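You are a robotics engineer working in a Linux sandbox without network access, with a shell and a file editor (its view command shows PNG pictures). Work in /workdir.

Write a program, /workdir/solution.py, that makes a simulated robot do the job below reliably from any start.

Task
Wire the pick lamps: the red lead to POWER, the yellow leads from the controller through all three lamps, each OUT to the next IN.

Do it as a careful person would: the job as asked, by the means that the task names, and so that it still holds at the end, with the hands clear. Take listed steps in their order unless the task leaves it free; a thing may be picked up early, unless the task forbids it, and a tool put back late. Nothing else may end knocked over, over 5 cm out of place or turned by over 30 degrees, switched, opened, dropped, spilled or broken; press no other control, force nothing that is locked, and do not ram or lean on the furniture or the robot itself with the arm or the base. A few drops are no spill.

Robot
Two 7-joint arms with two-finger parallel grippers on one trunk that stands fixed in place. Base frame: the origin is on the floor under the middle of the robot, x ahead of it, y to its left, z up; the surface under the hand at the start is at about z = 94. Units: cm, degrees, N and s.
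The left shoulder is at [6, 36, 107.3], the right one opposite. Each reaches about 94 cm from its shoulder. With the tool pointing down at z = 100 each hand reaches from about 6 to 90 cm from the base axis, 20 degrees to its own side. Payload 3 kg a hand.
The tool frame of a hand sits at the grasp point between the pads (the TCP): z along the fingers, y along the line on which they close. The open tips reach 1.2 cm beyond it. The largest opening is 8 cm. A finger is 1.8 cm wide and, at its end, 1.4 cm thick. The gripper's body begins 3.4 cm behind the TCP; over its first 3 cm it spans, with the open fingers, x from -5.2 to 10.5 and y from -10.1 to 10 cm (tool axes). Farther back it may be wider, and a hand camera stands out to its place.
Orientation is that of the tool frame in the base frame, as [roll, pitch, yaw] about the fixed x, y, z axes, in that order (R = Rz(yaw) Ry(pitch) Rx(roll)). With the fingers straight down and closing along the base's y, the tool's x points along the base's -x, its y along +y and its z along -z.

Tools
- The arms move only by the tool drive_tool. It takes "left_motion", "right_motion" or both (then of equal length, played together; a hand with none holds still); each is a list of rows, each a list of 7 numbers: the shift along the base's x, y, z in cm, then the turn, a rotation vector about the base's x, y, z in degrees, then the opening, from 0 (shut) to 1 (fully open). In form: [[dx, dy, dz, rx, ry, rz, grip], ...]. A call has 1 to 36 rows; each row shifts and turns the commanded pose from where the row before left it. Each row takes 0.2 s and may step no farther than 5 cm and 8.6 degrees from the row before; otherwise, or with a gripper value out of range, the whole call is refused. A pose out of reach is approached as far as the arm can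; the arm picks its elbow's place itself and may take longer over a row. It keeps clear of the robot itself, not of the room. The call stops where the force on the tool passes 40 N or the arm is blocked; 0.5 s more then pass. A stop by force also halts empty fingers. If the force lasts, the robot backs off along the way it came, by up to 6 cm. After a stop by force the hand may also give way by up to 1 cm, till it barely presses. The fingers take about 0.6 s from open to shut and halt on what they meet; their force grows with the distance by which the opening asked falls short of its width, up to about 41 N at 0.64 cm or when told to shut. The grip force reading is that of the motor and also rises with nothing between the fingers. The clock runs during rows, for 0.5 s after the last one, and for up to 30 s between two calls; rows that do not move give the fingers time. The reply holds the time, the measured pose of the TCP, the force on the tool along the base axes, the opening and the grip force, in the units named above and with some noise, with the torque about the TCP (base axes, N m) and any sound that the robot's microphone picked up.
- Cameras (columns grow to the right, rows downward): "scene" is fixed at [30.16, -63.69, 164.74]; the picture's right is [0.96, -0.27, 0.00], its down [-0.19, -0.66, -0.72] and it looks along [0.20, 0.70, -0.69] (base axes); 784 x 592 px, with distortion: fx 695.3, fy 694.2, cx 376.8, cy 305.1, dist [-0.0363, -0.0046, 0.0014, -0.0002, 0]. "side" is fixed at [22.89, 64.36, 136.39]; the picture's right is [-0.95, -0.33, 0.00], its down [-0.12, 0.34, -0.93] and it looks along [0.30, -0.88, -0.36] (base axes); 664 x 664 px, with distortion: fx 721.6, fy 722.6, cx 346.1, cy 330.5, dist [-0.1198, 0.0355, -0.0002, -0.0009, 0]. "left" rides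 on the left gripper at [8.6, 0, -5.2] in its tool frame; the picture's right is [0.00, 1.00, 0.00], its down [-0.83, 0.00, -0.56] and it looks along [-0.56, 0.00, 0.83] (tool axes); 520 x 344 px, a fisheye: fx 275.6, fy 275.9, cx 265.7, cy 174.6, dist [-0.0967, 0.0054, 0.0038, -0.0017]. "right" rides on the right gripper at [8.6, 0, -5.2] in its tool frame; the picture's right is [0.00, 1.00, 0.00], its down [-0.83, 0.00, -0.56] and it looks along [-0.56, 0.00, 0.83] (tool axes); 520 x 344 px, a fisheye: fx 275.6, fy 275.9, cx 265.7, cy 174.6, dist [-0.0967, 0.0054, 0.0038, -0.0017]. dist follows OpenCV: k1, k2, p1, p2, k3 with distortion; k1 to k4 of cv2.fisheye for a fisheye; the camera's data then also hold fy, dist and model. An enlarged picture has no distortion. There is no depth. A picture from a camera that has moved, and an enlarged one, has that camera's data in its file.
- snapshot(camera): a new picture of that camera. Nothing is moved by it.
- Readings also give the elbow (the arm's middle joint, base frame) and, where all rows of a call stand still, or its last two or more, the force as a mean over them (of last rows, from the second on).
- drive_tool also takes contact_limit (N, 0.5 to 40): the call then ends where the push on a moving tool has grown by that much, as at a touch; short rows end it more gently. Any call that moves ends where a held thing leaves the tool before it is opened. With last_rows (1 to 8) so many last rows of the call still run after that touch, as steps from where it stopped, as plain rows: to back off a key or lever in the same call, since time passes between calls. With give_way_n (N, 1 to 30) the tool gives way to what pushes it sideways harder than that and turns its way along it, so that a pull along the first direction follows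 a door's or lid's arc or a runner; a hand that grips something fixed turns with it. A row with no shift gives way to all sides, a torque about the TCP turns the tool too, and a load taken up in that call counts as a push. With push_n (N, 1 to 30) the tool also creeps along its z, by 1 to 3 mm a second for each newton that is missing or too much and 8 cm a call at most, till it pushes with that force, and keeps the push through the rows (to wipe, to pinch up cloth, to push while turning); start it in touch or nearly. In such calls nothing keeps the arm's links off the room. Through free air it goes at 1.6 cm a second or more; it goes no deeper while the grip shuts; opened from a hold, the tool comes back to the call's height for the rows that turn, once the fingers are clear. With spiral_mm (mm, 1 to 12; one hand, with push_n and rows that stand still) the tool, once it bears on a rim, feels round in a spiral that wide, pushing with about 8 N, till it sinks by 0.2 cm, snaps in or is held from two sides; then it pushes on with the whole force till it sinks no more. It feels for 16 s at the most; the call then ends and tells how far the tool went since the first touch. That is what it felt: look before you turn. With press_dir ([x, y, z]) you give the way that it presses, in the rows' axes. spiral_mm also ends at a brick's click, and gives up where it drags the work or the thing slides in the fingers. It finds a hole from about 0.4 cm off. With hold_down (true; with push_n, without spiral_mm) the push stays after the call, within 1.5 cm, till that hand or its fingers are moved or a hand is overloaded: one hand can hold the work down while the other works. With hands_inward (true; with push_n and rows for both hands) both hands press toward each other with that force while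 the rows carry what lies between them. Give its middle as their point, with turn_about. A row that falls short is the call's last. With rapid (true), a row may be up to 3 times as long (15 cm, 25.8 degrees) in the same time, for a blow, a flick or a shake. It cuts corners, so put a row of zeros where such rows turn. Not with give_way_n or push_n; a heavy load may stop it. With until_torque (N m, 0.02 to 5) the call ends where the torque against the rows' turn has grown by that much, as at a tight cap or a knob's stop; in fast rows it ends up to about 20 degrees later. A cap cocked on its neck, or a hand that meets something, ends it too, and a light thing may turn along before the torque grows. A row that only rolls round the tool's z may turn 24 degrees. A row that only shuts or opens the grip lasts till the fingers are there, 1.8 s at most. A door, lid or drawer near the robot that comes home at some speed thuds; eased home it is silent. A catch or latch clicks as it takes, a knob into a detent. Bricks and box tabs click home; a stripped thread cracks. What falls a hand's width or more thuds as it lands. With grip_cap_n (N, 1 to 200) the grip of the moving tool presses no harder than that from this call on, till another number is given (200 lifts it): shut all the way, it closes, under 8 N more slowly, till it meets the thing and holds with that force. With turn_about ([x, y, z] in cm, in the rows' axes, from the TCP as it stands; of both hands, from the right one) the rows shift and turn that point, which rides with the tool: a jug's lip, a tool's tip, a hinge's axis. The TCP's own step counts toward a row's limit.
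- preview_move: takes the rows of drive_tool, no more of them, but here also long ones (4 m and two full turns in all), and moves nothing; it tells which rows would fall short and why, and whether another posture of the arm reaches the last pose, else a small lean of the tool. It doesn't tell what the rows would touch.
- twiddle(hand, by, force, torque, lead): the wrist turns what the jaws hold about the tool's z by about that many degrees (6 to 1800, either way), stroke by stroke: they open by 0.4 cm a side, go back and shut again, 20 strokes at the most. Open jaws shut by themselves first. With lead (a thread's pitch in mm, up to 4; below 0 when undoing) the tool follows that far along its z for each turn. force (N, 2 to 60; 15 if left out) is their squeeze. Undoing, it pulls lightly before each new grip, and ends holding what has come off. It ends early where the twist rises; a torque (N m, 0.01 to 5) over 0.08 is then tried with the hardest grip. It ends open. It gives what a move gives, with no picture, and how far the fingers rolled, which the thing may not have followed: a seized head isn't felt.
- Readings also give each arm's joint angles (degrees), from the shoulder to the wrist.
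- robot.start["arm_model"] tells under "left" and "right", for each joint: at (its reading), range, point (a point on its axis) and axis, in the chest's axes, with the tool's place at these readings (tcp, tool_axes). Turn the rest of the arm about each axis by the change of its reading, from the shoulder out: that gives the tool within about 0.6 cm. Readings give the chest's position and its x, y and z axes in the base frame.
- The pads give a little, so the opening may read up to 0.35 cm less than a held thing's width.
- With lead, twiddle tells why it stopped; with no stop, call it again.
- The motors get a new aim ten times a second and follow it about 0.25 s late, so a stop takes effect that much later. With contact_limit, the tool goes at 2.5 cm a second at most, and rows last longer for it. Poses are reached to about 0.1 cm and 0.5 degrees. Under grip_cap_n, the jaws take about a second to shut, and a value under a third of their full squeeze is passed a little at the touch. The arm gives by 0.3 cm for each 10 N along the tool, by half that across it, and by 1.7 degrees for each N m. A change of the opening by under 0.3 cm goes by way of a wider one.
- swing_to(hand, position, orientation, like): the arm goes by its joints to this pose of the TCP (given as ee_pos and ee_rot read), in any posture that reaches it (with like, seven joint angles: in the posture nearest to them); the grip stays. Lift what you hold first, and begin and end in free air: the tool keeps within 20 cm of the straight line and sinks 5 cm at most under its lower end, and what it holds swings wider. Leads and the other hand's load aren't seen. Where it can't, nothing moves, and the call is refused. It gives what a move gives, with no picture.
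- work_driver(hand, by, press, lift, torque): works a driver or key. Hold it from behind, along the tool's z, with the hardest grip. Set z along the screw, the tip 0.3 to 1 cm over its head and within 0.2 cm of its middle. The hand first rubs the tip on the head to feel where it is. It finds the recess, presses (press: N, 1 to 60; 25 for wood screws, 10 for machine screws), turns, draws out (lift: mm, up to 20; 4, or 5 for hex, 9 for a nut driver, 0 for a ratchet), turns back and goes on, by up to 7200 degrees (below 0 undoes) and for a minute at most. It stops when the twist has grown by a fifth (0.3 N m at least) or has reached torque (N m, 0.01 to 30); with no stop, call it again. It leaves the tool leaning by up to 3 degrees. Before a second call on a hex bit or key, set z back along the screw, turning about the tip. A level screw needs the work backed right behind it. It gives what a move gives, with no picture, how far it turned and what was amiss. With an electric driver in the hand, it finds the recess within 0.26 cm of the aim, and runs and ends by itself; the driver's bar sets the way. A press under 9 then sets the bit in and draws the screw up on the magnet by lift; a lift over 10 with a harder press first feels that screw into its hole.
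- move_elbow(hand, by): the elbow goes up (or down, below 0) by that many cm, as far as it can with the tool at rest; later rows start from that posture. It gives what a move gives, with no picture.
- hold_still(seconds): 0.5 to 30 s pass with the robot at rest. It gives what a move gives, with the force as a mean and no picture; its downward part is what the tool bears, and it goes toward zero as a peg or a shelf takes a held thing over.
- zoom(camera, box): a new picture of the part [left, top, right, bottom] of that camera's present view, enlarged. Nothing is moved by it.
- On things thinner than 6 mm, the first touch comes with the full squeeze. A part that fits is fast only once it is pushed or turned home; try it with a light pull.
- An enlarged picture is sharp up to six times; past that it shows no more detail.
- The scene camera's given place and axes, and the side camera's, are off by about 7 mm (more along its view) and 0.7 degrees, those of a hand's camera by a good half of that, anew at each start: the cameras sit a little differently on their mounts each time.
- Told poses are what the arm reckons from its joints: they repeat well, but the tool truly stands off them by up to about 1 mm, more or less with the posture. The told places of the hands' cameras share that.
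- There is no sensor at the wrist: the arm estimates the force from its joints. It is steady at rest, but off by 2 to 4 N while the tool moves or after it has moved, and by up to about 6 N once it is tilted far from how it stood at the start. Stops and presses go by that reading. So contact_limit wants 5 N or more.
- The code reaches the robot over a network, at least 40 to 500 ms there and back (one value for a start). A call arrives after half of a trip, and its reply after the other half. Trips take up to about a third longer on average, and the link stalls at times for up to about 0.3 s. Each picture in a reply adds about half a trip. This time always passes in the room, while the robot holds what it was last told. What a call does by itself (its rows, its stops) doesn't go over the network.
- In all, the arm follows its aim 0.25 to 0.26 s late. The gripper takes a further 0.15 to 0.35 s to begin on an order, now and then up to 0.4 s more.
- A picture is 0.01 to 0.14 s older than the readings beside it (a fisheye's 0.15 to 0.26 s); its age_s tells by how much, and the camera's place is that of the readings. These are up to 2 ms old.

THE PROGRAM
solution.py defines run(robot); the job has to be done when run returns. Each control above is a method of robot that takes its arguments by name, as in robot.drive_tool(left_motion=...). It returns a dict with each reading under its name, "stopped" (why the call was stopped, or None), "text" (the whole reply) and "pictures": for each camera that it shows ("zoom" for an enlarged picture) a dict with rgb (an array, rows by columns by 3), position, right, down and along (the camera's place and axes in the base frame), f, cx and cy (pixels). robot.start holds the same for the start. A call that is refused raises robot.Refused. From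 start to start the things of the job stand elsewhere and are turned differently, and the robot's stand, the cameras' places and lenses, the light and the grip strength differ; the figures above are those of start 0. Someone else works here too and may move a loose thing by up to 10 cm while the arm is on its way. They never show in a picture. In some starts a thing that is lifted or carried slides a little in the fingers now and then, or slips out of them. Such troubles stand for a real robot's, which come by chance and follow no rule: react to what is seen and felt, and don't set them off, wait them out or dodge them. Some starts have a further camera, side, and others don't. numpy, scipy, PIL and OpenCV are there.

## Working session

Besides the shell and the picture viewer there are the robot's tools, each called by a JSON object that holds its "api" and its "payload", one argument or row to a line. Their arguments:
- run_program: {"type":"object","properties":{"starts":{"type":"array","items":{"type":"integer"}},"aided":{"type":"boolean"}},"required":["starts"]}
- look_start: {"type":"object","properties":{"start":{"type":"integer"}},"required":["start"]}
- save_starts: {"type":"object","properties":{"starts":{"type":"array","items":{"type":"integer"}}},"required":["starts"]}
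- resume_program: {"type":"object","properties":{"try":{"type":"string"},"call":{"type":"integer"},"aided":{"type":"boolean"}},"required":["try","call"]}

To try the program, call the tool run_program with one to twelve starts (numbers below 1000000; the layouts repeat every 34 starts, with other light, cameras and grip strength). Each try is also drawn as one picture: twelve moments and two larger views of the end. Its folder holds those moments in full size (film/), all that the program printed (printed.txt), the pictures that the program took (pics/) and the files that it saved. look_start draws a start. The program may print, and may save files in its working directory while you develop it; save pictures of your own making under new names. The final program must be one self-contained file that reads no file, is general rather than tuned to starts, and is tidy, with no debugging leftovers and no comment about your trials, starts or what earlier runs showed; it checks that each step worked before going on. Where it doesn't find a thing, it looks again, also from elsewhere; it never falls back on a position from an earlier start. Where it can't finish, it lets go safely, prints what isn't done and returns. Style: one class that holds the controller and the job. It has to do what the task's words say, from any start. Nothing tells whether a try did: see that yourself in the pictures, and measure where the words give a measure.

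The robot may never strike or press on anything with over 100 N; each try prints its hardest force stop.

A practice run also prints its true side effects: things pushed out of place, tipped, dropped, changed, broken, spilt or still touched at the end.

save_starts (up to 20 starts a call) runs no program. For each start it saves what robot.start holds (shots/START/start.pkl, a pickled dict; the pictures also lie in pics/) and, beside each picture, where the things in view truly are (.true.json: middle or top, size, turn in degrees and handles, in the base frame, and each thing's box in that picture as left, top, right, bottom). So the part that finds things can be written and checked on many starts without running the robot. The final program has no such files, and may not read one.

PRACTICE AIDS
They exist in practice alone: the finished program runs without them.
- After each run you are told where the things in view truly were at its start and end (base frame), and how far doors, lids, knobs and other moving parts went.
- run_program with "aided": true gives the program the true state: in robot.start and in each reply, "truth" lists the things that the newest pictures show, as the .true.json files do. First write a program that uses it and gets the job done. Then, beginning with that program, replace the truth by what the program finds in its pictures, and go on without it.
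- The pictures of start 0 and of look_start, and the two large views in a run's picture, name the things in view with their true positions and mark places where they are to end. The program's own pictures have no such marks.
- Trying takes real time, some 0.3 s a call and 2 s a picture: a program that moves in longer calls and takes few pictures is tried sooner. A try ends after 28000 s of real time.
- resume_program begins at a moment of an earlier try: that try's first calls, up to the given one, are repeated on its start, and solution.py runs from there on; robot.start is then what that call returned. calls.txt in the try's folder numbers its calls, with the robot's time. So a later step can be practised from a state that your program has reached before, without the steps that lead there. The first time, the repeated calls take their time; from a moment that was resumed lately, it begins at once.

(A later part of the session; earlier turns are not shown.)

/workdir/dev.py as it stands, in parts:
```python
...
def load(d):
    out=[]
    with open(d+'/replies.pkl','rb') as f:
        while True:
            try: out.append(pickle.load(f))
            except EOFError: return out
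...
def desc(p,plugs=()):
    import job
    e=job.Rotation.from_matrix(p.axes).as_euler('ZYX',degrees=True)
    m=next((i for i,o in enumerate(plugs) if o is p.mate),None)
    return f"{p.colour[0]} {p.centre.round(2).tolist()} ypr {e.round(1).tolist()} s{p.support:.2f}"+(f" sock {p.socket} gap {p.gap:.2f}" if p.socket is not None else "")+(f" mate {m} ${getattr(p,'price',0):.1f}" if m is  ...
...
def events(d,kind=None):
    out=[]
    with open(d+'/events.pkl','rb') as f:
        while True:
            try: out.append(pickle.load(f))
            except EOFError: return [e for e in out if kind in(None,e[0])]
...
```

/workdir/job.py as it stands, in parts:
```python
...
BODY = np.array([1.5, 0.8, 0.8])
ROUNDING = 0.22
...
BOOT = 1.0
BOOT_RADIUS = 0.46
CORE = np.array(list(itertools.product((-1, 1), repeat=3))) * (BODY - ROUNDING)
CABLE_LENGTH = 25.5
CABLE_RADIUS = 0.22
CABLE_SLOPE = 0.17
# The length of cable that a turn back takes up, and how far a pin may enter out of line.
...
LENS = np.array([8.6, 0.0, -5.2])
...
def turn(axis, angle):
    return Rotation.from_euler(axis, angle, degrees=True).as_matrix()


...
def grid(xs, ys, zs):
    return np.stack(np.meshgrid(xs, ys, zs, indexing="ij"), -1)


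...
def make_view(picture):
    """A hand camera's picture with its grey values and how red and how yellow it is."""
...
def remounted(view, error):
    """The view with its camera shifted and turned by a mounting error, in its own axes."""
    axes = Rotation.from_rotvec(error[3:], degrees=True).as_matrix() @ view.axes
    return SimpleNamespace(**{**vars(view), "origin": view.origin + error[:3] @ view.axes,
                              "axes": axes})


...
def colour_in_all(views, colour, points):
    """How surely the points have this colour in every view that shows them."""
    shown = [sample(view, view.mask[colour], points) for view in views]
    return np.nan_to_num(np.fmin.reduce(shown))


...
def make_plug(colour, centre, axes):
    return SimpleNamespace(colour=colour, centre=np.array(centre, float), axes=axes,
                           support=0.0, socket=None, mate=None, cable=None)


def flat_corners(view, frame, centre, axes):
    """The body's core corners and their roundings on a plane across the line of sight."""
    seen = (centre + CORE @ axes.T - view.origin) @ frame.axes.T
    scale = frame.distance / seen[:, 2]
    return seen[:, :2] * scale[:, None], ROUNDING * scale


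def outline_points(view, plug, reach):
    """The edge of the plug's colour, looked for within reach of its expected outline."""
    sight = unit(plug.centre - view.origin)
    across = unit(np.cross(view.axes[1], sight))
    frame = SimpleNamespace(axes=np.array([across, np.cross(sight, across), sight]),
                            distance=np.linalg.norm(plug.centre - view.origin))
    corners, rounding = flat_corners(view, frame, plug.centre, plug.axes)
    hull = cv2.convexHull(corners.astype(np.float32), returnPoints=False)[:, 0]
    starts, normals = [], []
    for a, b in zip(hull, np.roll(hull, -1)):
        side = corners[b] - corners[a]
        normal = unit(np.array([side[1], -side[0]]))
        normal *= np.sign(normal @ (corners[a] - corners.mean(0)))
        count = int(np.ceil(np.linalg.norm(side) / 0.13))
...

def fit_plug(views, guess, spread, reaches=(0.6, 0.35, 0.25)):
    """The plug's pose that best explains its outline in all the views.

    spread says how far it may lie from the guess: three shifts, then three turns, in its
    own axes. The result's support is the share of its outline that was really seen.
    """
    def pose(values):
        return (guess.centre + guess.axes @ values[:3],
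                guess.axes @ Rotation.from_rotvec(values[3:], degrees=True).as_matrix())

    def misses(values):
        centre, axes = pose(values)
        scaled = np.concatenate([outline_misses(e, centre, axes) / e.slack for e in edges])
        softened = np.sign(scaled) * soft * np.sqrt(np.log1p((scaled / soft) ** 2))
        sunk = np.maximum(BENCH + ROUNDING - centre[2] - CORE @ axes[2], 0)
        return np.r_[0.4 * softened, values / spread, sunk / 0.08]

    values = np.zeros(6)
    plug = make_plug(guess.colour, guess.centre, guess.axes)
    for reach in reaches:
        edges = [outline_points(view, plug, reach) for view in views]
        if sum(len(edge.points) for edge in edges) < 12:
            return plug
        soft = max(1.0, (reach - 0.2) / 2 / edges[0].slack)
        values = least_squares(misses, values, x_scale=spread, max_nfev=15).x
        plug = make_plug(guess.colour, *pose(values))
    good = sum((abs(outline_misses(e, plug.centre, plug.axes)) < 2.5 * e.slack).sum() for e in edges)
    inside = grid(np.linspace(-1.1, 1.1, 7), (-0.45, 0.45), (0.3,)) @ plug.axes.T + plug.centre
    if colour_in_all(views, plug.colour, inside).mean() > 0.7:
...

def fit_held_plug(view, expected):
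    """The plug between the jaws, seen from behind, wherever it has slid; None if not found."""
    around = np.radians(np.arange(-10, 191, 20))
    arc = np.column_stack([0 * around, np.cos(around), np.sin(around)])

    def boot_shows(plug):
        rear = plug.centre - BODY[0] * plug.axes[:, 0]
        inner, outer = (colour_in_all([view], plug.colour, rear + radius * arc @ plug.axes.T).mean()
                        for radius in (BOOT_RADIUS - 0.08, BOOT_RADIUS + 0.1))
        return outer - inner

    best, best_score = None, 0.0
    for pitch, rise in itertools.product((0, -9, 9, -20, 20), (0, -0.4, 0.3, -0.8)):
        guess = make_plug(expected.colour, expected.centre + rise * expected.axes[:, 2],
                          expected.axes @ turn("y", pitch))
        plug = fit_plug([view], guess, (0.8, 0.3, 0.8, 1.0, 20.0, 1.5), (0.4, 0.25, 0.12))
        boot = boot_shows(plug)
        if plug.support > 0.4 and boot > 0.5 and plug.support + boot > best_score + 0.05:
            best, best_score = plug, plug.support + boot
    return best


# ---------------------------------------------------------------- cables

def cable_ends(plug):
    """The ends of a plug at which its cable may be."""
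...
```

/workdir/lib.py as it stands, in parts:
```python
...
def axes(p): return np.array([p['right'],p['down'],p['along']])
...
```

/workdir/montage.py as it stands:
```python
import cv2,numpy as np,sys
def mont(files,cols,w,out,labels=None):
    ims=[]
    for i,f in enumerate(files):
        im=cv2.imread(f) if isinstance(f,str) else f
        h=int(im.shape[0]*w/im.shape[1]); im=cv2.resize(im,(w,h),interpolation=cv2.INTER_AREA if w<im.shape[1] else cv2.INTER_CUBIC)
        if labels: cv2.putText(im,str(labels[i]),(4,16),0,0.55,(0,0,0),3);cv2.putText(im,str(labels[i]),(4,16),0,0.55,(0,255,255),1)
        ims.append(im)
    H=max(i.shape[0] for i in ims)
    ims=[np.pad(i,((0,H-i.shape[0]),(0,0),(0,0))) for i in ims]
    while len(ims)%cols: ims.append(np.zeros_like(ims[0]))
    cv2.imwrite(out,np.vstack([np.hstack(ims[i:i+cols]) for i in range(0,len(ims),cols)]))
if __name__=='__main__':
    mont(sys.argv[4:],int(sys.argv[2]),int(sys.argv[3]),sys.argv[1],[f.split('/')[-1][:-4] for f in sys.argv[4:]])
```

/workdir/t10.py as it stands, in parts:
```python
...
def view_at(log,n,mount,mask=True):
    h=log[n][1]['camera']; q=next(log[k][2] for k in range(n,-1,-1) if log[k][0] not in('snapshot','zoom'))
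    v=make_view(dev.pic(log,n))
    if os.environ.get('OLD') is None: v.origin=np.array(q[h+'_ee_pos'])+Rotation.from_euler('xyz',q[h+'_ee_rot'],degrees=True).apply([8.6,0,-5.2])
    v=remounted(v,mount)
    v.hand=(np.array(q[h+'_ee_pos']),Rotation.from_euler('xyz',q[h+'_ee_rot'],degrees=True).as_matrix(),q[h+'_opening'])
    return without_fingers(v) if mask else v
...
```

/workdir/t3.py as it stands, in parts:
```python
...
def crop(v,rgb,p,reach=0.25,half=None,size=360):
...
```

View /workdir/v/t2.png

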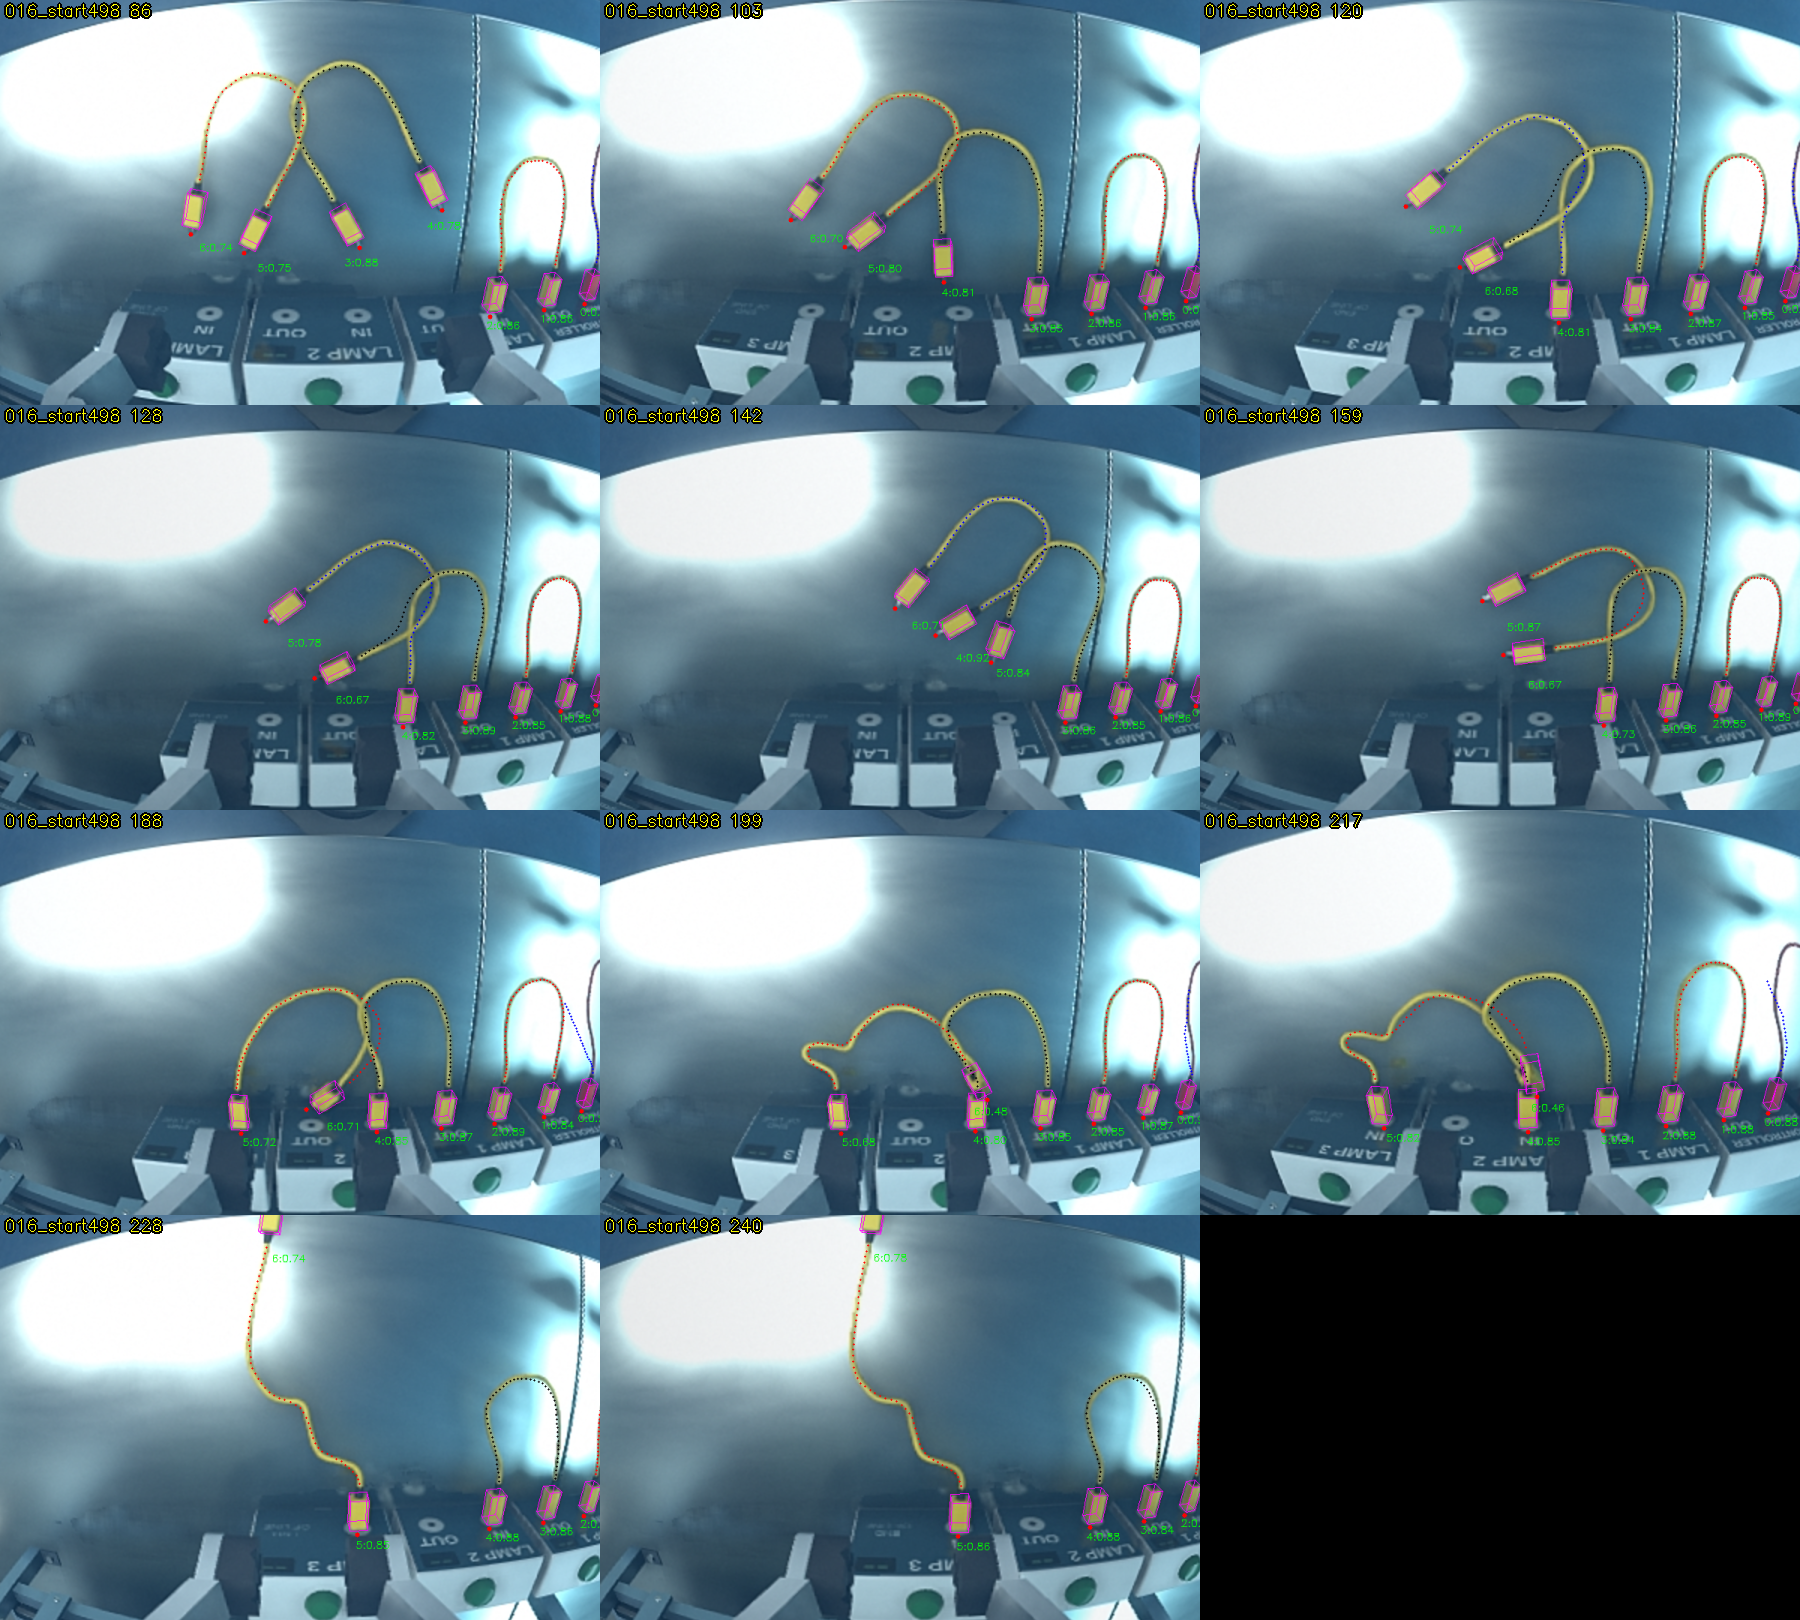

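```bash
cd /workdir && cat t9.py | head -30; for s in 498 603; do awk '/^#/{n=$1} /HELD|HOME/{print n, $0}' runs/016_start$s/log.txt | cut -c1-140; done
```

```text
from t2 import *
from t3 import crop
ims=[];lab=[]
for d in sys.argv[1].split(','):
  log=dev.load(d)
  for name,n,res,args,mount,row in dev.events(d,'fit_held_plug'):
    if len(sys.argv)>2 and str(n) not in sys.argv[2:]: continue
    pic=dev.pic(log,n); v=remounted(make_view(pic),mount); t=time.time(); p=fit_held_plug(v,args[0])
    print(n,None if res is None else dev.desc(res),'|',None if p is None else dev.desc(p),'%.1f'%(time.time()-t))
    ims.append(crop(v,pic['rgb'],p or args[0],reach=.2,half=140,size=380)); lab.append(str(n))
mont(ims[:12],4,380,'v/t3.png',lab[:12])
#25      HELD r [54.8, 21.11, 96.49] ypr [0.0, -1.5, 0.1] s0.80 vs expected [0.16, 0.02, -0.02]
#27      HOME True [-0.18, -0.0, 0.04] room 0.55
#46      HELD y [54.66, 7.9, 96.3] ypr [-0.0, -0.1, 0.2] s0.62 vs expected [0.18, 0.02, -0.1]
#48      HOME True [-0.16, 0.06, -0.01] room 0.68
#63      HELD y [54.89, 14.82, 96.43] ypr [-0.5, -1.0, -0.3] s0.67 vs expected [0.3, 0.01, -0.07]
#65      HOME True [-0.23, -0.01, 0.0] room 0.61
#95      HELD y [55.26, 1.63, 96.36] ypr [-0.1, -2.2, 0.2] s0.61 vs expected [0.65, 0.03, -0.04]
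#97      HOME True [-0.61, 0.02, 0.11] room 0.5
#112      HELD y [54.93, -5.33, 96.51] ypr [0.4, -0.2, 0.2] s0.57 vs expected [0.27, 0.02, -0.01]
#114      HOME True [-0.23, -0.02, 0.06] room 0.53
#151      HELD y [55.31, -5.39, 96.45] ypr [0.2, -2.7, -0.1] s0.53 vs expected [0.69, 0.06, -0.05]
#153      HOME True [-0.55, -0.05, 0.13] room 0.52
#172      HELD y [55.79, -18.65, 96.43] ypr [0.2, -3.6, 0.1] s0.68 vs expected [1.06, 0.04, -0.07]
#174      HOME True [-0.84, 0.04, 0.14] room 0.65
#260      HELD y [55.07, -11.79, 96.42] ypr [0.4, -0.8, 0.3] s0.57 vs expected [0.48, 0.0, -0.05]
#262      HOME True [-0.25, 0.01, 0.03] room 0.66
#25      HELD r [70.25, 16.37, 96.53] ypr [-0.2, -2.4, -0.3] s0.67 vs expected [0.68, 0.03, 0.02]
#27      HELD r [68.86, 16.4, 96.23] ypr [0.3, -2.0, 0.1] s0.76 vs expected [0.08, 0.03, -0.0]
#29      HOME True [-0.64, -0.03, 0.1] room 0.5
#48      HELD y [70.7, 3.14, 96.41] ypr [0.2, -2.7, 0.0] s0.58 vs expected [1.1, 0.1, -0.07]
#52      HELD y [73.45, 3.15, 97.47] ypr [0.5, -2.6, 0.3] s0.62 vs expected [-0.1, -0.02, -0.01]
#52      HOME False [-0.63, -0.05, 0.13] room 0.65
#55      HELD y [69.75, 3.03, 96.43] ypr [0.2, -3.5, 0.2] s0.67 vs expected [0.11, 0.02, -0.02]
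#57      HOME True [-0.9, -0.13, 0.16] room 0.6
#105      HELD y [70.07, 9.94, 96.45] ypr [-0.1, -4.4, 0.2] s0.69 vs expected [0.47, 0.02, -0.01]
#107      HELD y [69.28, 9.97, 96.22] ypr [0.4, -2.5, -0.1] s0.60 vs expected [0.51, 0.07, -0.08]
#109      HOME True [-0.81, -0.05, 0.13] room 0.64
#139      HELD y [70.08, -3.57, 96.41] ypr [0.2, -1.9, -0.1] s0.62 vs expected [0.42, 0.02, -0.1]
#141      HOME True [-0.18, -0.0, 0.05] room 0.7
#156      HELD y [70.04, -10.46, 96.4] ypr [-0.2, -1.5, 0.0] s0.66 vs expected [0.38, 0.03, -0.04]
#158      HOME True [-0.33, 0.03, 0.06] room 0.5
#177      HELD y [70.24, -16.85, 96.45] ypr [-0.0, -0.8, -0.1] s0.68 vs expected [0.54, 0.02, -0.06]
#179      HOME True [-0.41, -0.0, 0.08] room 0.54
#194      HELD y [69.69, -23.76, 96.45] ypr [-0.2, 0.4, -0.4] s0.78 vs expected [0.06, 0.03, -0.03]
#196      HOME True [-0.13, 0.03, 0.03] room 0.56
```

```bash
cd /workdir && python3 t9.py runs/016_start498,runs/016_start603 25 94 95 171 172 47 48 104 105 193 194 2>&1 | cut -c1-150
```

```text
25 r [54.8, 21.11, 96.49] ypr [0.0, -1.5, 0.1] s0.80 | r [54.75, 20.99, 96.44] ypr [-0.2, -1.7, 0.1] s0.82 0.7
95 y [55.26, 1.63, 96.36] ypr [-0.1, -2.2, 0.2] s0.61 | y [55.04, 1.55, 96.34] ypr [0.3, -1.1, 0.2] s0.62 0.7
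172 y [55.79, -18.65, 96.43] ypr [0.2, -3.6, 0.1] s0.68 | y [55.77, -18.68, 96.36] ypr [0.1, -3.8, 0.1] s0.68 0.7
25 r [70.25, 16.37, 96.53] ypr [-0.2, -2.4, -0.3] s0.67 | r [70.44, 16.31, 96.5] ypr [0.2, -3.7, -0.3] s0.71 0.7
48 y [70.7, 3.14, 96.41] ypr [0.2, -2.7, 0.0] s0.58 | y [70.49, 3.04, 96.4] ypr [-0.5, -2.4, -0.0] s0.53 0.8
105 y [70.07, 9.94, 96.45] ypr [-0.1, -4.4, 0.2] s0.69 | y [69.97, 9.82, 96.42] ypr [0.2, -4.7, 0.2] s0.69 0.7
194 y [69.69, -23.76, 96.45] ypr [-0.2, 0.4, -0.4] s0.78 | y [69.64, -23.8, 96.4] ypr [-0.2, 0.4, -0.4] s0.78 0.7
```

View /workdir/v/t3.png

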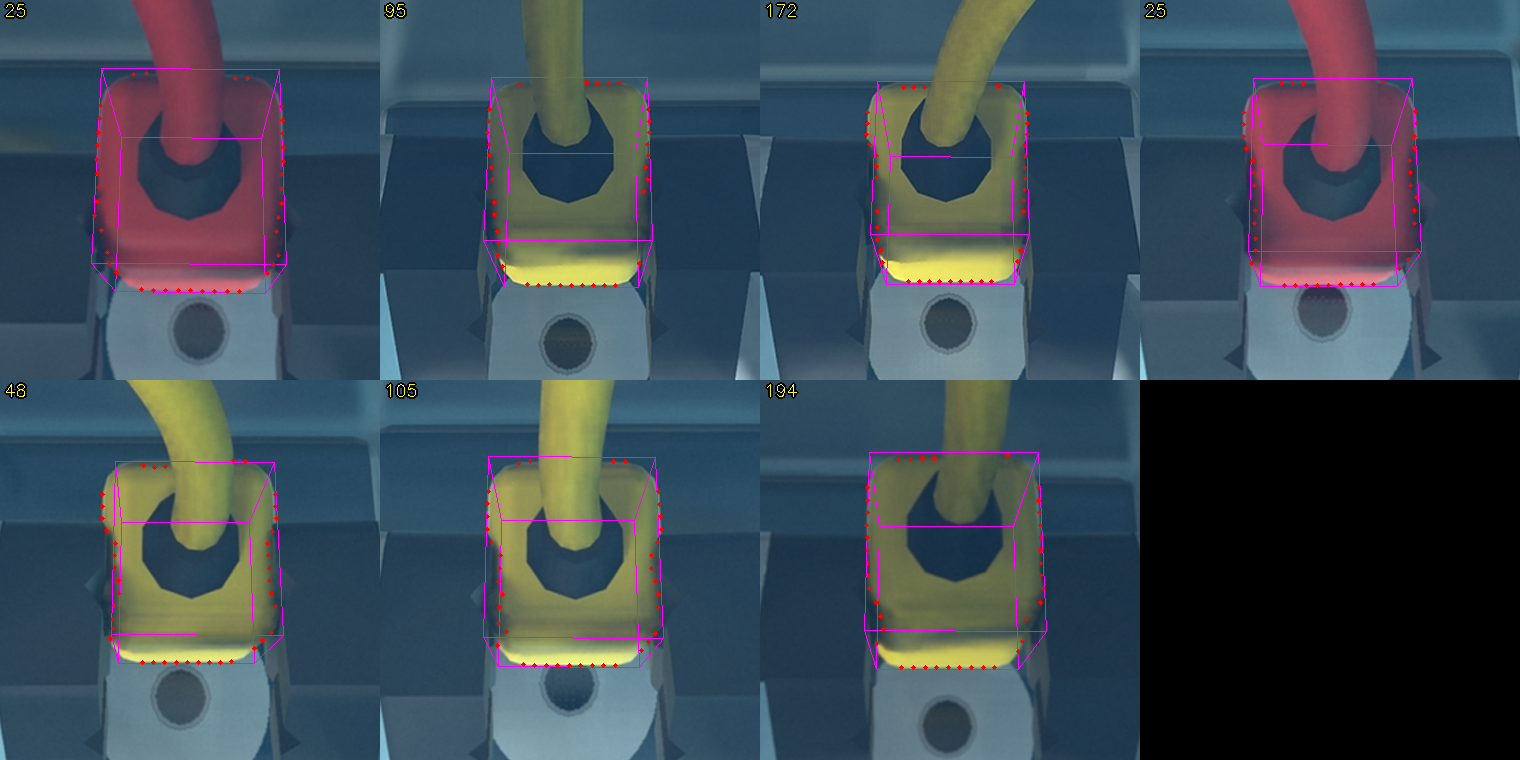

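```bash
cd /workdir && cat > t18.py <<'E'
"""in-hand fits again on recorded pictures: depth and height left over at the snap"""
from t10 import *
import glob,re,job
from multiprocessing import Pool
def one(d):
    log=dev.load(d); out=[]; L=open(d+'/log.txt').read()
    ev=dev.events(d,'fit_held_plug')
    for k,(name,n,res,args,mount,row) in enumerate(ev):
        if k and n-ev[k-1][1]<8: continue
        m=next((i for i in range(n,min(n+8,len(log))) if 'snap' in str(log[i][2].get('heard'))),None)
        if m is None: continue
        h=log[n][1]['camera']; v=view_at(log,n,mount,False) if False else None
        q=log[n-1][2]; pos=np.array(q[h+'_ee_pos']); ax=Rotation.from_euler('xyz',q[h+'_ee_rot'],degrees=True).as_matrix()
        v=remounted(make_view({**dev.pic(log,n),'position':pos+ax@LENS}),mount)
        p=fit_held_plug(v,args[0])
        if p is None: out.append([9,9,9,9,0]); continue
        q=log[m][2]; pos2=np.array(q[h+'_ee_pos']); ax2=Rotation.from_euler('xyz',q[h+'_ee_rot'],degrees=True).as_matrix()
        c=pos2+ax2@((p.centre-pos)@ax); s=row.sockets[np.argmin(abs(row.sockets[:,1]-c[1]))]
        out.append([c[0]+1.5-s[0],*((p.centre-args[0].centre)@args[0].axes)[1:],np.degrees(np.arcsin(p.axes[2,0])),p.support])
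    return out
if __name__=='__main__':
    A=np.array(sum(Pool(2).map(one,glob.glob('runs/016_*')),[]))
    print(len(A),'mean',A.mean(0).round(2),'sd',A.std(0).round(2),'min',A.min(0).round(2),'max',A.max(0).round(2))
E
python3 t18.py; for x in 0.15 0.08; do sed -i "s/fit_plug(\[view\], guess, ([0-9.]*, 0.3, 0.8/fit_plug([view], guess, ($x, 0.3, 0.8/" job.py; python3 t18.py; done
```

```text
84 mean [0.37 0.03 0.   1.33 0.69] sd [0.17 0.02 0.07 1.23 0.08] min [ 0.05 -0.04 -0.34 -3.08  0.51] max [0.92 0.13 0.14 5.71 0.86]
84 mean [0.4  0.34 0.37 0.49 0.64] sd [1.66 1.67 1.66 1.99 0.15] min [-0.27 -0.01 -0.25 -4.23  0.  ] max [9.   9.   9.   9.   0.86]
84 mean [0.68 0.66 0.69 0.64 0.61] sd [2.31 2.31 2.31 2.59 0.19] min [-0.26 -0.02 -0.23 -4.23  0.  ] max [9.   9.   9.   9.   0.86]
```

```bash
cd /workdir && python3 - <<'E'
s=open('job.py').read()
def rep(a,b):
    global s
    assert s.count(a)==1,(s.count(a),a)
    s=s.replace(a,b)
rep('''CORE = np.array(list(itertools.product((-1, 1), repeat=3))) * (BODY - ROUNDING)
''','''CORE = np.array(list(itertools.product((-1, 1), repeat=3))) * (BODY - ROUNDING)
# Between the pads, which give a little, the body shows narrower.
HELD_CORE = CORE - np.sign(CORE) * [0, 0.035, 0]
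''')
rep("    seen = (centre + CORE @ axes.T - view.origin) @ frame.axes.T\n","    seen = (centre + frame.core @ axes.T - view.origin) @ frame.axes.T\n")
rep("def outline_points(view, plug, reach):","def outline_points(view, plug, reach, core):")
rep('''                            distance=np.linalg.norm(plug.centre - view.origin))''','''                            distance=np.linalg.norm(plug.centre - view.origin), core=core)''')
rep("def fit_plug(views, guess, spread, reaches=(0.6, 0.35, 0.25)):","def fit_plug(views, guess, spread, reaches=(0.6, 0.35, 0.25), core=CORE):")
rep("outline_points(view, plug, reach) for view in views","outline_points(view, plug, reach, core) for view in views")
rep("(0.08, 0.3, 0.8, 1.0, 20.0, 1.5), (0.4, 0.25, 0.12))","(0.25, 0.3, 0.8, 1.0, 20.0, 1.5), (0.4, 0.25, 0.12), HELD_CORE)")
open('job.py','w').write(s)
E
sed -i 's/outline_points(\([a-z]*\),\([a-z]*\),reach)/outline_points(\1,\2,reach,CORE)/' t3.py; grep -n outline_points t*.py | head -3
python3 t18.py; sed -i "s/fit_plug(\[view\], guess, ([0-9.]*, 0.3, 0.8/fit_plug([view], guess, (0.15, 0.3, 0.8/" job.py; python3 t18.py;  sed -i "s/\[0, 0.035, 0\]/[0, 0.05, 0]/" job.py; python3 t18.py
```

```text
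t3.py:10:    e=job.outline_points(v,p,reach,CORE)
84 mean [ 0.32  0.34  0.36 -0.02  0.67] sd [1.67 1.67 1.66 2.6  0.15] min [-0.29 -0.01 -0.26 -8.44  0.  ] max [9.   9.   9.   9.   0.84]
84 mean [0.53 0.55 0.58 0.19 0.65] sd [2.13 2.12 2.12 2.9  0.18] min [-0.31 -0.01 -0.27 -8.99  0.  ] max [9.   9.   9.   9.   0.86]
84 mean [0.41 0.45 0.47 0.03 0.62] sd [1.92 1.91 1.91 2.84 0.15] min [-0.31 -0.02 -0.26 -9.07  0.  ] max [9.   9.   9.   9.   0.76]
```

```bash
cd /workdir && sed -i "s/\[0, 0.05, 0\]/[0, 0.035, 0]/; s/fit_plug(\[view\], guess, ([0-9.]*, 0.3, 0.8/fit_plug([view], guess, (0.25, 0.3, 0.8/" job.py && python3 - <<'E'
s=open('t18.py').read()
s=s.replace("        if p is None: out.append([9,9,9,9,0]); continue\n","""        if p is None or abs(p.axes[2,0])>.09:
            g=fit_plug([v],args[0],(0.25,0.3,0.8,1,20,1.5),(.4,.25,.12),HELD_CORE); print(d,n,desc(g),'|',p and desc(p),'|',desc(res))
            cv2.imwrite(f'v/h_{d[14:]}_{n}.png',crop(v,dev.pic(log,n)['rgb'],p or g,reach=.2,half=140,size=380))
        if p is None: continue
""")
open('t18.py','w').write(s)
E
rm -f v/h_*; python3 t18.py; python3 - <<'E'
import sys; sys.path.insert(0,'/workdir')
from montage import mont; import glob,cv2
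f=sorted(glob.glob('/workdir/v/h_*'))[:8]; mont([cv2.imread(x) for x in f],4,380,'/workdir/v/t3.png',[x[11:] for x in f])
E
```

```text
runs/016_start603 194 y [69.42, -23.76, 96.51] ypr [-0.1, 1.6, -0.6] s0.75 | y [69.39, -23.76, 96.23] ypr [0.1, 7.0, -0.5] s0.60 | y [69.69, -23.76, 96.45] ypr [-0.2, 0.4, -0.4] s0.78
runs/016_start498 151 y [54.66, -5.41, 96.59] ypr [0.6, 0.5, -0.1] s0.56 | None | y [55.31, -5.39, 96.45] ypr [0.2, -2.7, -0.1] s0.53
runs/016_start533 68 y [59.49, -0.18, 96.65] ypr [-0.2, 2.0, 0.1] s0.76 | y [59.47, -0.18, 96.33] ypr [-0.4, 8.4, 0.2] s0.60 | y [59.86, -0.17, 96.56] ypr [0.1, 0.2, 0.1] s0.77
runs/016_start533 144 y [59.64, -26.8, 96.61] ypr [-0.3, 1.3, -0.4] s0.70 | None | y [59.92, -26.8, 96.55] ypr [-0.5, 0.2, -0.3] s0.66
runs/016_start533 161 y [59.48, -33.65, 96.7] ypr [-0.4, 0.8, 0.1] s0.76 | y [59.56, -33.63, 96.37] ypr [-0.2, 7.6, 0.0] s0.52 | y [59.78, -33.65, 96.63] ypr [-0.4, -1.0, 0.3] s0.79
runs/016_start708 95 y [69.64, 1.52, 96.69] ypr [-0.1, 1.9, -0.1] s0.60 | None | y [70.1, 1.54, 96.62] ypr [-0.2, -0.1, -0.0] s0.53
runs/016_start463 136 y [54.55, -21.7, 96.36] ypr [-0.1, -14.6, 0.2] s0.67 | y [54.47, -21.69, 96.41] ypr [-0.2, 6.7, 0.1] s0.48 | y [54.9, -21.7, 96.56] ypr [-0.2, -3.0, 0.1] s0.64
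81 mean [-0.01  0.02  0.04 -0.35  0.69] sd [0.09 0.02 0.08 1.97 0.09] min [-0.29 -0.01 -0.26 -8.44  0.48] max [0.14 0.09 0.18 4.03 0.84]
```

View /workdir/v/t3.png

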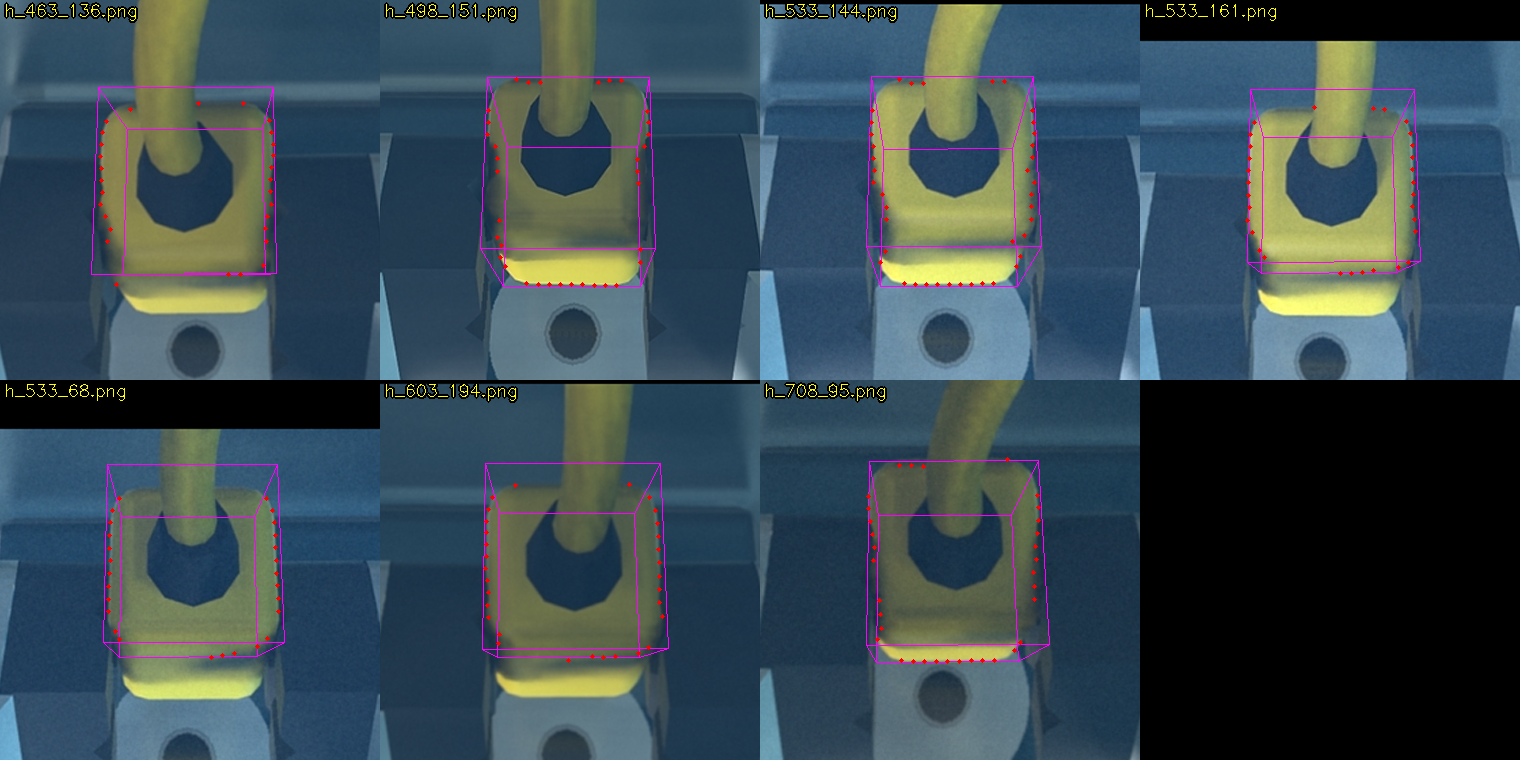

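```bash
cd /workdir && python3 - <<'E'
s=open('job.py').read()
a=s.index("def fit_held_plug"); b=s.index("# ---------------------------------------------------------------- cables")
s=s[:a]+'''def fit_held_plug(view, expected):
    """The plug between the jaws, seen from behind, wherever it has slid; None if not found."""
    around = np.radians(np.arange(-10, 191, 20))
    arc = np.column_stack([0 * around, np.cos(around), np.sin(around)])

    def likeness(plug):
        """High where the dark boot shows in the rear face and no colour shows above the body."""
        rear = plug.centre - BODY[0] * plug.axes[:, 0]
        boot, face = (colour_in_all([view], plug.colour, rear + radius * arc @ plug.axes.T).mean()
                      for radius in (BOOT_RADIUS - 0.15, BOOT_RADIUS + 0.15))
        above = grid((-BODY[0], BODY[0]), (-0.4, 0, 0.4), [BODY[2] + 0.1]) @ plug.axes.T
        return face - boot - colour_in_all([view], plug.colour, plug.centre + above).mean((1, 2)).min()

    best, best_score = None, 0.0
    for pitch, rise in itertools.product((0, -9, 9, -20, 20), (0, -0.4, 0.3, -0.8)):
        guess = make_plug(expected.colour, expected.centre + rise * expected.axes[:, 2],
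                          expected.axes @ turn("y", pitch))
        plug = fit_plug([view], guess, (0.25, 0.3, 0.8, 1.0, 20.0, 1.5), (0.4, 0.25, 0.12), HELD_CORE)
        like = likeness(plug)
        if plug.support > 0.4 and like > 0.5 and plug.support + like > best_score + 0.05:
            best, best_score = plug, plug.support + like
    return best


'''+s[b:]
s=s.replace("BOOT_RADIUS = 0.46","BOOT_RADIUS = 0.42")
open('job.py','w').write(s)
s=open('t18.py').read()
s=s.replace(",p.support])",",p.support,*R])").replace("        q=log[m][2];","""        R=[]
        for an in (0,45,90,135,180):
            rs=np.arange(.2,.7,.01); c=colour_in_all([v],p.colour,p.centre+np.column_stack([0*rs-1.5,rs*np.cos(np.radians(an)),rs*np.sin(np.radians(an))])@p.axes.T); R.append(rs[np.argmax(c>.5)])
        q=log[m][2];""")
s=s.replace("print(len(A),'mean',A.mean(0).round(2),'sd',A.std(0).round(2),'min',A.min(0).round(2),'max',A.max(0).round(2))","print(len(A),'mean',A.mean(0).round(2),'\\nsd',A.std(0).round(2),'\\nmin',A.min(0).round(2),'\\nmax',A.max(0).round(2))").replace("glob.glob('runs/016_*')","glob.glob('runs/%s_*'%(sys.argv[1:]+['016'])[0])")
open('t18.py','w').write(s)
E
python3 t18.py; python3 t18.py 015
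```

```text
runs/016_start673 46 y [64.33, 19.83, 96.45] ypr [-0.1, 6.3, 0.1] s0.81 | y [64.33, 19.83, 96.45] ypr [-0.1, 6.3, 0.1] s0.81 | y [64.66, 19.84, 96.56] ypr [0.1, -2.2, 0.0] s0.76
runs/016_start673 63 y [64.49, 12.89, 96.53] ypr [0.1, 1.3, -0.3] s0.77 | y [64.37, 12.89, 96.33] ypr [0.0, 10.2, -0.1] s0.84 | y [64.73, 12.89, 96.47] ypr [0.0, -0.9, -0.1] s0.72
runs/016_start673 103 y [64.73, -0.38, 96.42] ypr [-0.4, 8.6, -0.2] s0.63 | y [64.73, -0.38, 96.42] ypr [-0.4, 8.6, -0.2] s0.63 | y [65.32, -0.36, 96.59] ypr [-0.5, -3.3, 0.2] s0.60
runs/016_start463 63 y [54.35, -2.11, 96.48] ypr [0.4, 11.0, 0.0] s0.81 | y [54.35, -2.11, 96.48] ypr [0.4, 11.0, 0.0] s0.81 | y [54.7, -2.09, 96.65] ypr [0.6, -1.7, 0.1] s0.78
runs/016_start463 136 y [54.55, -21.7, 96.36] ypr [-0.1, -14.6, 0.2] s0.67 | None | y [54.9, -21.7, 96.56] ypr [-0.2, -3.0, 0.1] s0.64
83 mean [-0.02  0.02  0.06 -0.76  0.7   0.43  0.41  0.4   0.41  0.43] 
sd [0.09 0.01 0.07 2.19 0.08 0.03 0.02 0.03 0.02 0.02] 
min [-2.900e-01 -1.000e-02 -2.300e-01 -1.097e+01  5.600e-01  2.000e-01
  3.400e-01  3.100e-01  3.400e-01  3.900e-01] 
max [0.14 0.07 0.18 4.03 0.84 0.48 0.45 0.45 0.46 0.48]
84 mean [-0.06  0.02  0.07 -0.43  0.72  0.44  0.41  0.4   0.4   0.43] 
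sd [0.08 0.01 0.05 0.95 0.06 0.01 0.02 0.02 0.02 0.02] 
min [-0.23 -0.02 -0.07 -2.45  0.5   0.41  0.37  0.34  0.35  0.38] 
max [0.11 0.06 0.18 3.27 0.84 0.49 0.45 0.43 0.45 0.49]
```

```bash
cd /workdir && rm -f v/h_*; python3 t18.py >/dev/null; python3 - <<'E'
import sys; sys.path.insert(0,'/workdir')
from montage import mont; import glob,cv2
f=sorted(glob.glob('/workdir/v/h_*'))[:8]; mont([cv2.imread(x) for x in f],5,300,'/workdir/v/t3.png',[x[11:] for x in f])
E
```

```text
(no output)
```

View /workdir/v/t3.png

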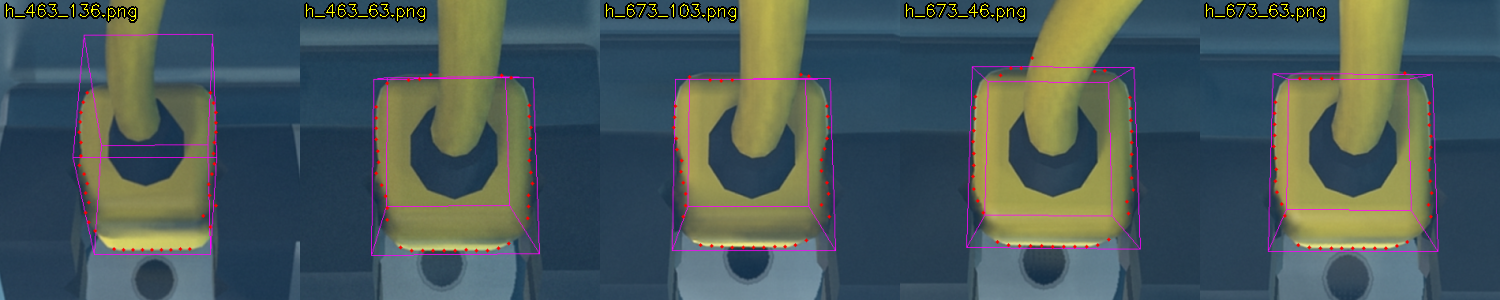

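```bash
cd /workdir && python3 - <<'E'
s=open('job.py').read()
def rep(a,b):
    global s
    assert s.count(a)==1,(s.count(a),a)
    s=s.replace(a,b)
a=s.index("def fit_held_plug"); b=s.index("# ---------------------------------------------------------------- cables")
s=s[:a]+'''def find_boot(view, expected):
    """The middle of a held plug's rear face, by the upper rim of its dark boot; or None."""
    around = np.radians(np.arange(-10, 191, 20))
    arc = np.column_stack([0 * around, np.cos(around), np.sin(around)]) @ expected.axes.T
    places = grid([-BODY[0]], np.arange(-0.3, 0.3, 0.02), np.arange(-1.3, 1.0, 0.02)).reshape(-1, 1, 3)
    places = expected.centre + places @ expected.axes.T
    rim = sum(np.sign(offset) * colour_in_all([view], expected.colour, places + (BOOT_RADIUS + offset) * arc)
              for offset in (-0.14, -0.07, -0.02, 0.02, 0.07, 0.14)).mean(1) / 3
    return places[rim.argmax(), 0] if rim.max() > 0.55 else None


def fit_held_plug(view, expected):
    """The plug between the jaws, seen from behind, wherever it has slid; None if not found."""
    rear = find_boot(view, expected)
    if rear is None:
        return None
    best, best_score = None, 0.4
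    for pitch in (0, -6, 6, -13, 13, -21, 21, -30, 30):
        axes = expected.axes @ turn("y", pitch)
        guess = make_plug(expected.colour, rear + BODY[0] * axes[:, 0], axes)
        plug = fit_plug([view], guess, (0.2, 0.02, 0.02, 1.0, 20.0, 1.5), (0.3, 0.2, 0.12), held=True)
        above = grid((-BODY[0], BODY[0]), (-0.4, 0, 0.4), [BODY[2] + 0.1]) @ plug.axes.T
        left_over = colour_in_all([view], plug.colour, plug.centre + above).mean((1, 2)).min()
        if plug.support - left_over > best_score:
            best, best_score = plug, plug.support - left_over + 0.05
    return best


'''+s[b:]
rep("reaches=(0.6, 0.35, 0.25), core=CORE):","reaches=(0.6, 0.35, 0.25), held=False):")
rep('''    own axes. The result's support is the share of its outline that was really seen.
    """
    def pose(values):
        return (guess.centre + guess.axes @ values[:3],
                guess.axes @ Rotation.from_rotvec(values[3:], degrees=True).as_matrix())
''','''    own axes; a held plug turns about its rear. The result's support is the share of its
    outline that was really seen.
    """
    core, pivot = (HELD_CORE, BODY * [-1, 0, 0]) if held else (CORE, np.zeros(3))

    def pose(values):
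        axes = guess.axes @ Rotation.from_rotvec(values[3:], degrees=True).as_matrix()
        return guess.centre + guess.axes @ (values[:3] + pivot) - axes @ pivot, axes
''')
open('job.py','w').write(s)
s=open('t18.py').read()
s=s.replace("g=fit_plug([v],args[0],(0.25,0.3,0.8,1,20,1.5),(.4,.25,.12),HELD_CORE)","g=fit_plug([v],args[0],(0.25,0.3,0.8,1,20,1.5),(.4,.25,.12),True)").replace("abs(p.axes[2,0])>.09","abs(p.axes[2,0])>.07").replace("if __name__","np.set_printoptions(suppress=True)\nif __name__")
open('t18.py','w').write(s)
E
rm -f v/h_*; time python3 t18.py; python3 t18.py 015;  python3 t18.py 014
```

```text
runs/016_start463 25 r [54.53, 11.15, 96.63] ypr [0.1, -0.1, -0.3] s0.80 | r [54.31, 11.15, 96.44] ypr [-0.1, 11.5, -0.3] s0.84 | r [54.79, 11.16, 96.6] ypr [0.1, -1.1, -0.3] s0.81
84 mean [ 0.02  0.02  0.05 -0.02  0.7   0.43  0.42  0.42  0.42  0.43] 
sd [0.07 0.01 0.07 1.65 0.08 0.05 0.01 0.02 0.01 0.01] 
min [ -0.25  -0.01  -0.24 -11.53   0.51   0.2    0.35   0.33   0.35   0.41] 
max [0.17 0.05 0.17 3.93 0.84 0.47 0.44 0.46 0.45 0.46]
84 mean [0.   0.02 0.06 0.14 0.73 0.44 0.42 0.42 0.42 0.44] 
sd [0.05 0.01 0.05 1.08 0.07 0.01 0.02 0.02 0.02 0.01] 
min [-0.18 -0.01 -0.07 -1.61  0.51  0.42  0.38  0.36  0.38  0.41] 
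max [0.12 0.05 0.16 4.61 0.87 0.46 0.52 0.6  0.53 0.48]
42 mean [ 0.    0.02  0.07 -0.    0.72  0.44  0.42  0.42  0.42  0.43] 
sd [0.07 0.01 0.06 0.73 0.07 0.01 0.01 0.02 0.01 0.01] 
min [-0.16 -0.   -0.12 -1.16  0.52  0.42  0.39  0.37  0.39  0.41] 
max [0.12 0.05 0.18 2.14 0.84 0.45 0.44 0.45 0.45 0.47]
real	0m13.804s
user	0m26.436s
sys	0m0.320s
```

```bash
cd /workdir && sed -i 's/abs(p.axes\[2,0\])>.07/abs(p.axes[2,0])>.055/' t18.py; rm -f v/h_*; python3 t18.py | grep runs; python3 t18.py 015 | grep runs; python3 - <<'E'
import sys; sys.path.insert(0,'/workdir')
from montage import mont; import glob,cv2
f=sorted(glob.glob('/workdir/v/h_*'))[:8]; mont([cv2.imread(x) for x in f],5,300,'/workdir/v/t3.png',[x[11:] for x in f])
E
```

```text
runs/016_start778 196 y [64.76, -21.81, 96.56] ypr [0.3, -4.1, 0.0] s0.55 | y [64.74, -21.79, 96.57] ypr [0.1, -3.9, 0.0] s0.54 | y [65.16, -21.79, 96.49] ypr [0.5, -5.7, 0.0] s0.53
runs/016_start708 112 y [69.65, -5.48, 96.47] ypr [-0.0, 4.4, -0.0] s0.54 | y [69.72, -5.48, 96.45] ypr [0.0, 4.0, -0.1] s0.52 | y [70.02, -5.46, 96.4] ypr [0.0, 3.1, -0.0] s0.51
runs/016_start603 105 y [69.66, 9.93, 96.49] ypr [-0.1, -2.9, 0.2] s0.65 | y [69.69, 9.93, 96.48] ypr [-0.2, -3.3, 0.3] s0.65 | y [70.07, 9.94, 96.45] ypr [-0.1, -4.4, 0.2] s0.69
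runs/016_start463 25 r [54.53, 11.15, 96.63] ypr [0.1, -0.1, -0.3] s0.80 | r [54.31, 11.15, 96.44] ypr [-0.1, 11.5, -0.3] s0.84 | r [54.79, 11.16, 96.6] ypr [0.1, -1.1, -0.3] s0.81
runs/015_start288 150 y [64.29, -28.72, 96.54] ypr [0.0, 0.1, -0.2] s0.73 | y [64.29, -28.72, 96.44] ypr [0.2, -4.6, -0.4] s0.75 | y [64.57, -28.73, 96.48] ypr [-0.1, -1.3, -0.1] s0.72
runs/015_start217 112 y [59.49, -10.48, 96.51] ypr [-1.0, -3.3, 0.1] s0.76 | y [59.6, -10.48, 96.49] ypr [-0.7, -4.2, 0.1] s0.78 | y [59.84, -10.47, 96.46] ypr [-0.7, -4.9, 0.1] s0.81
```

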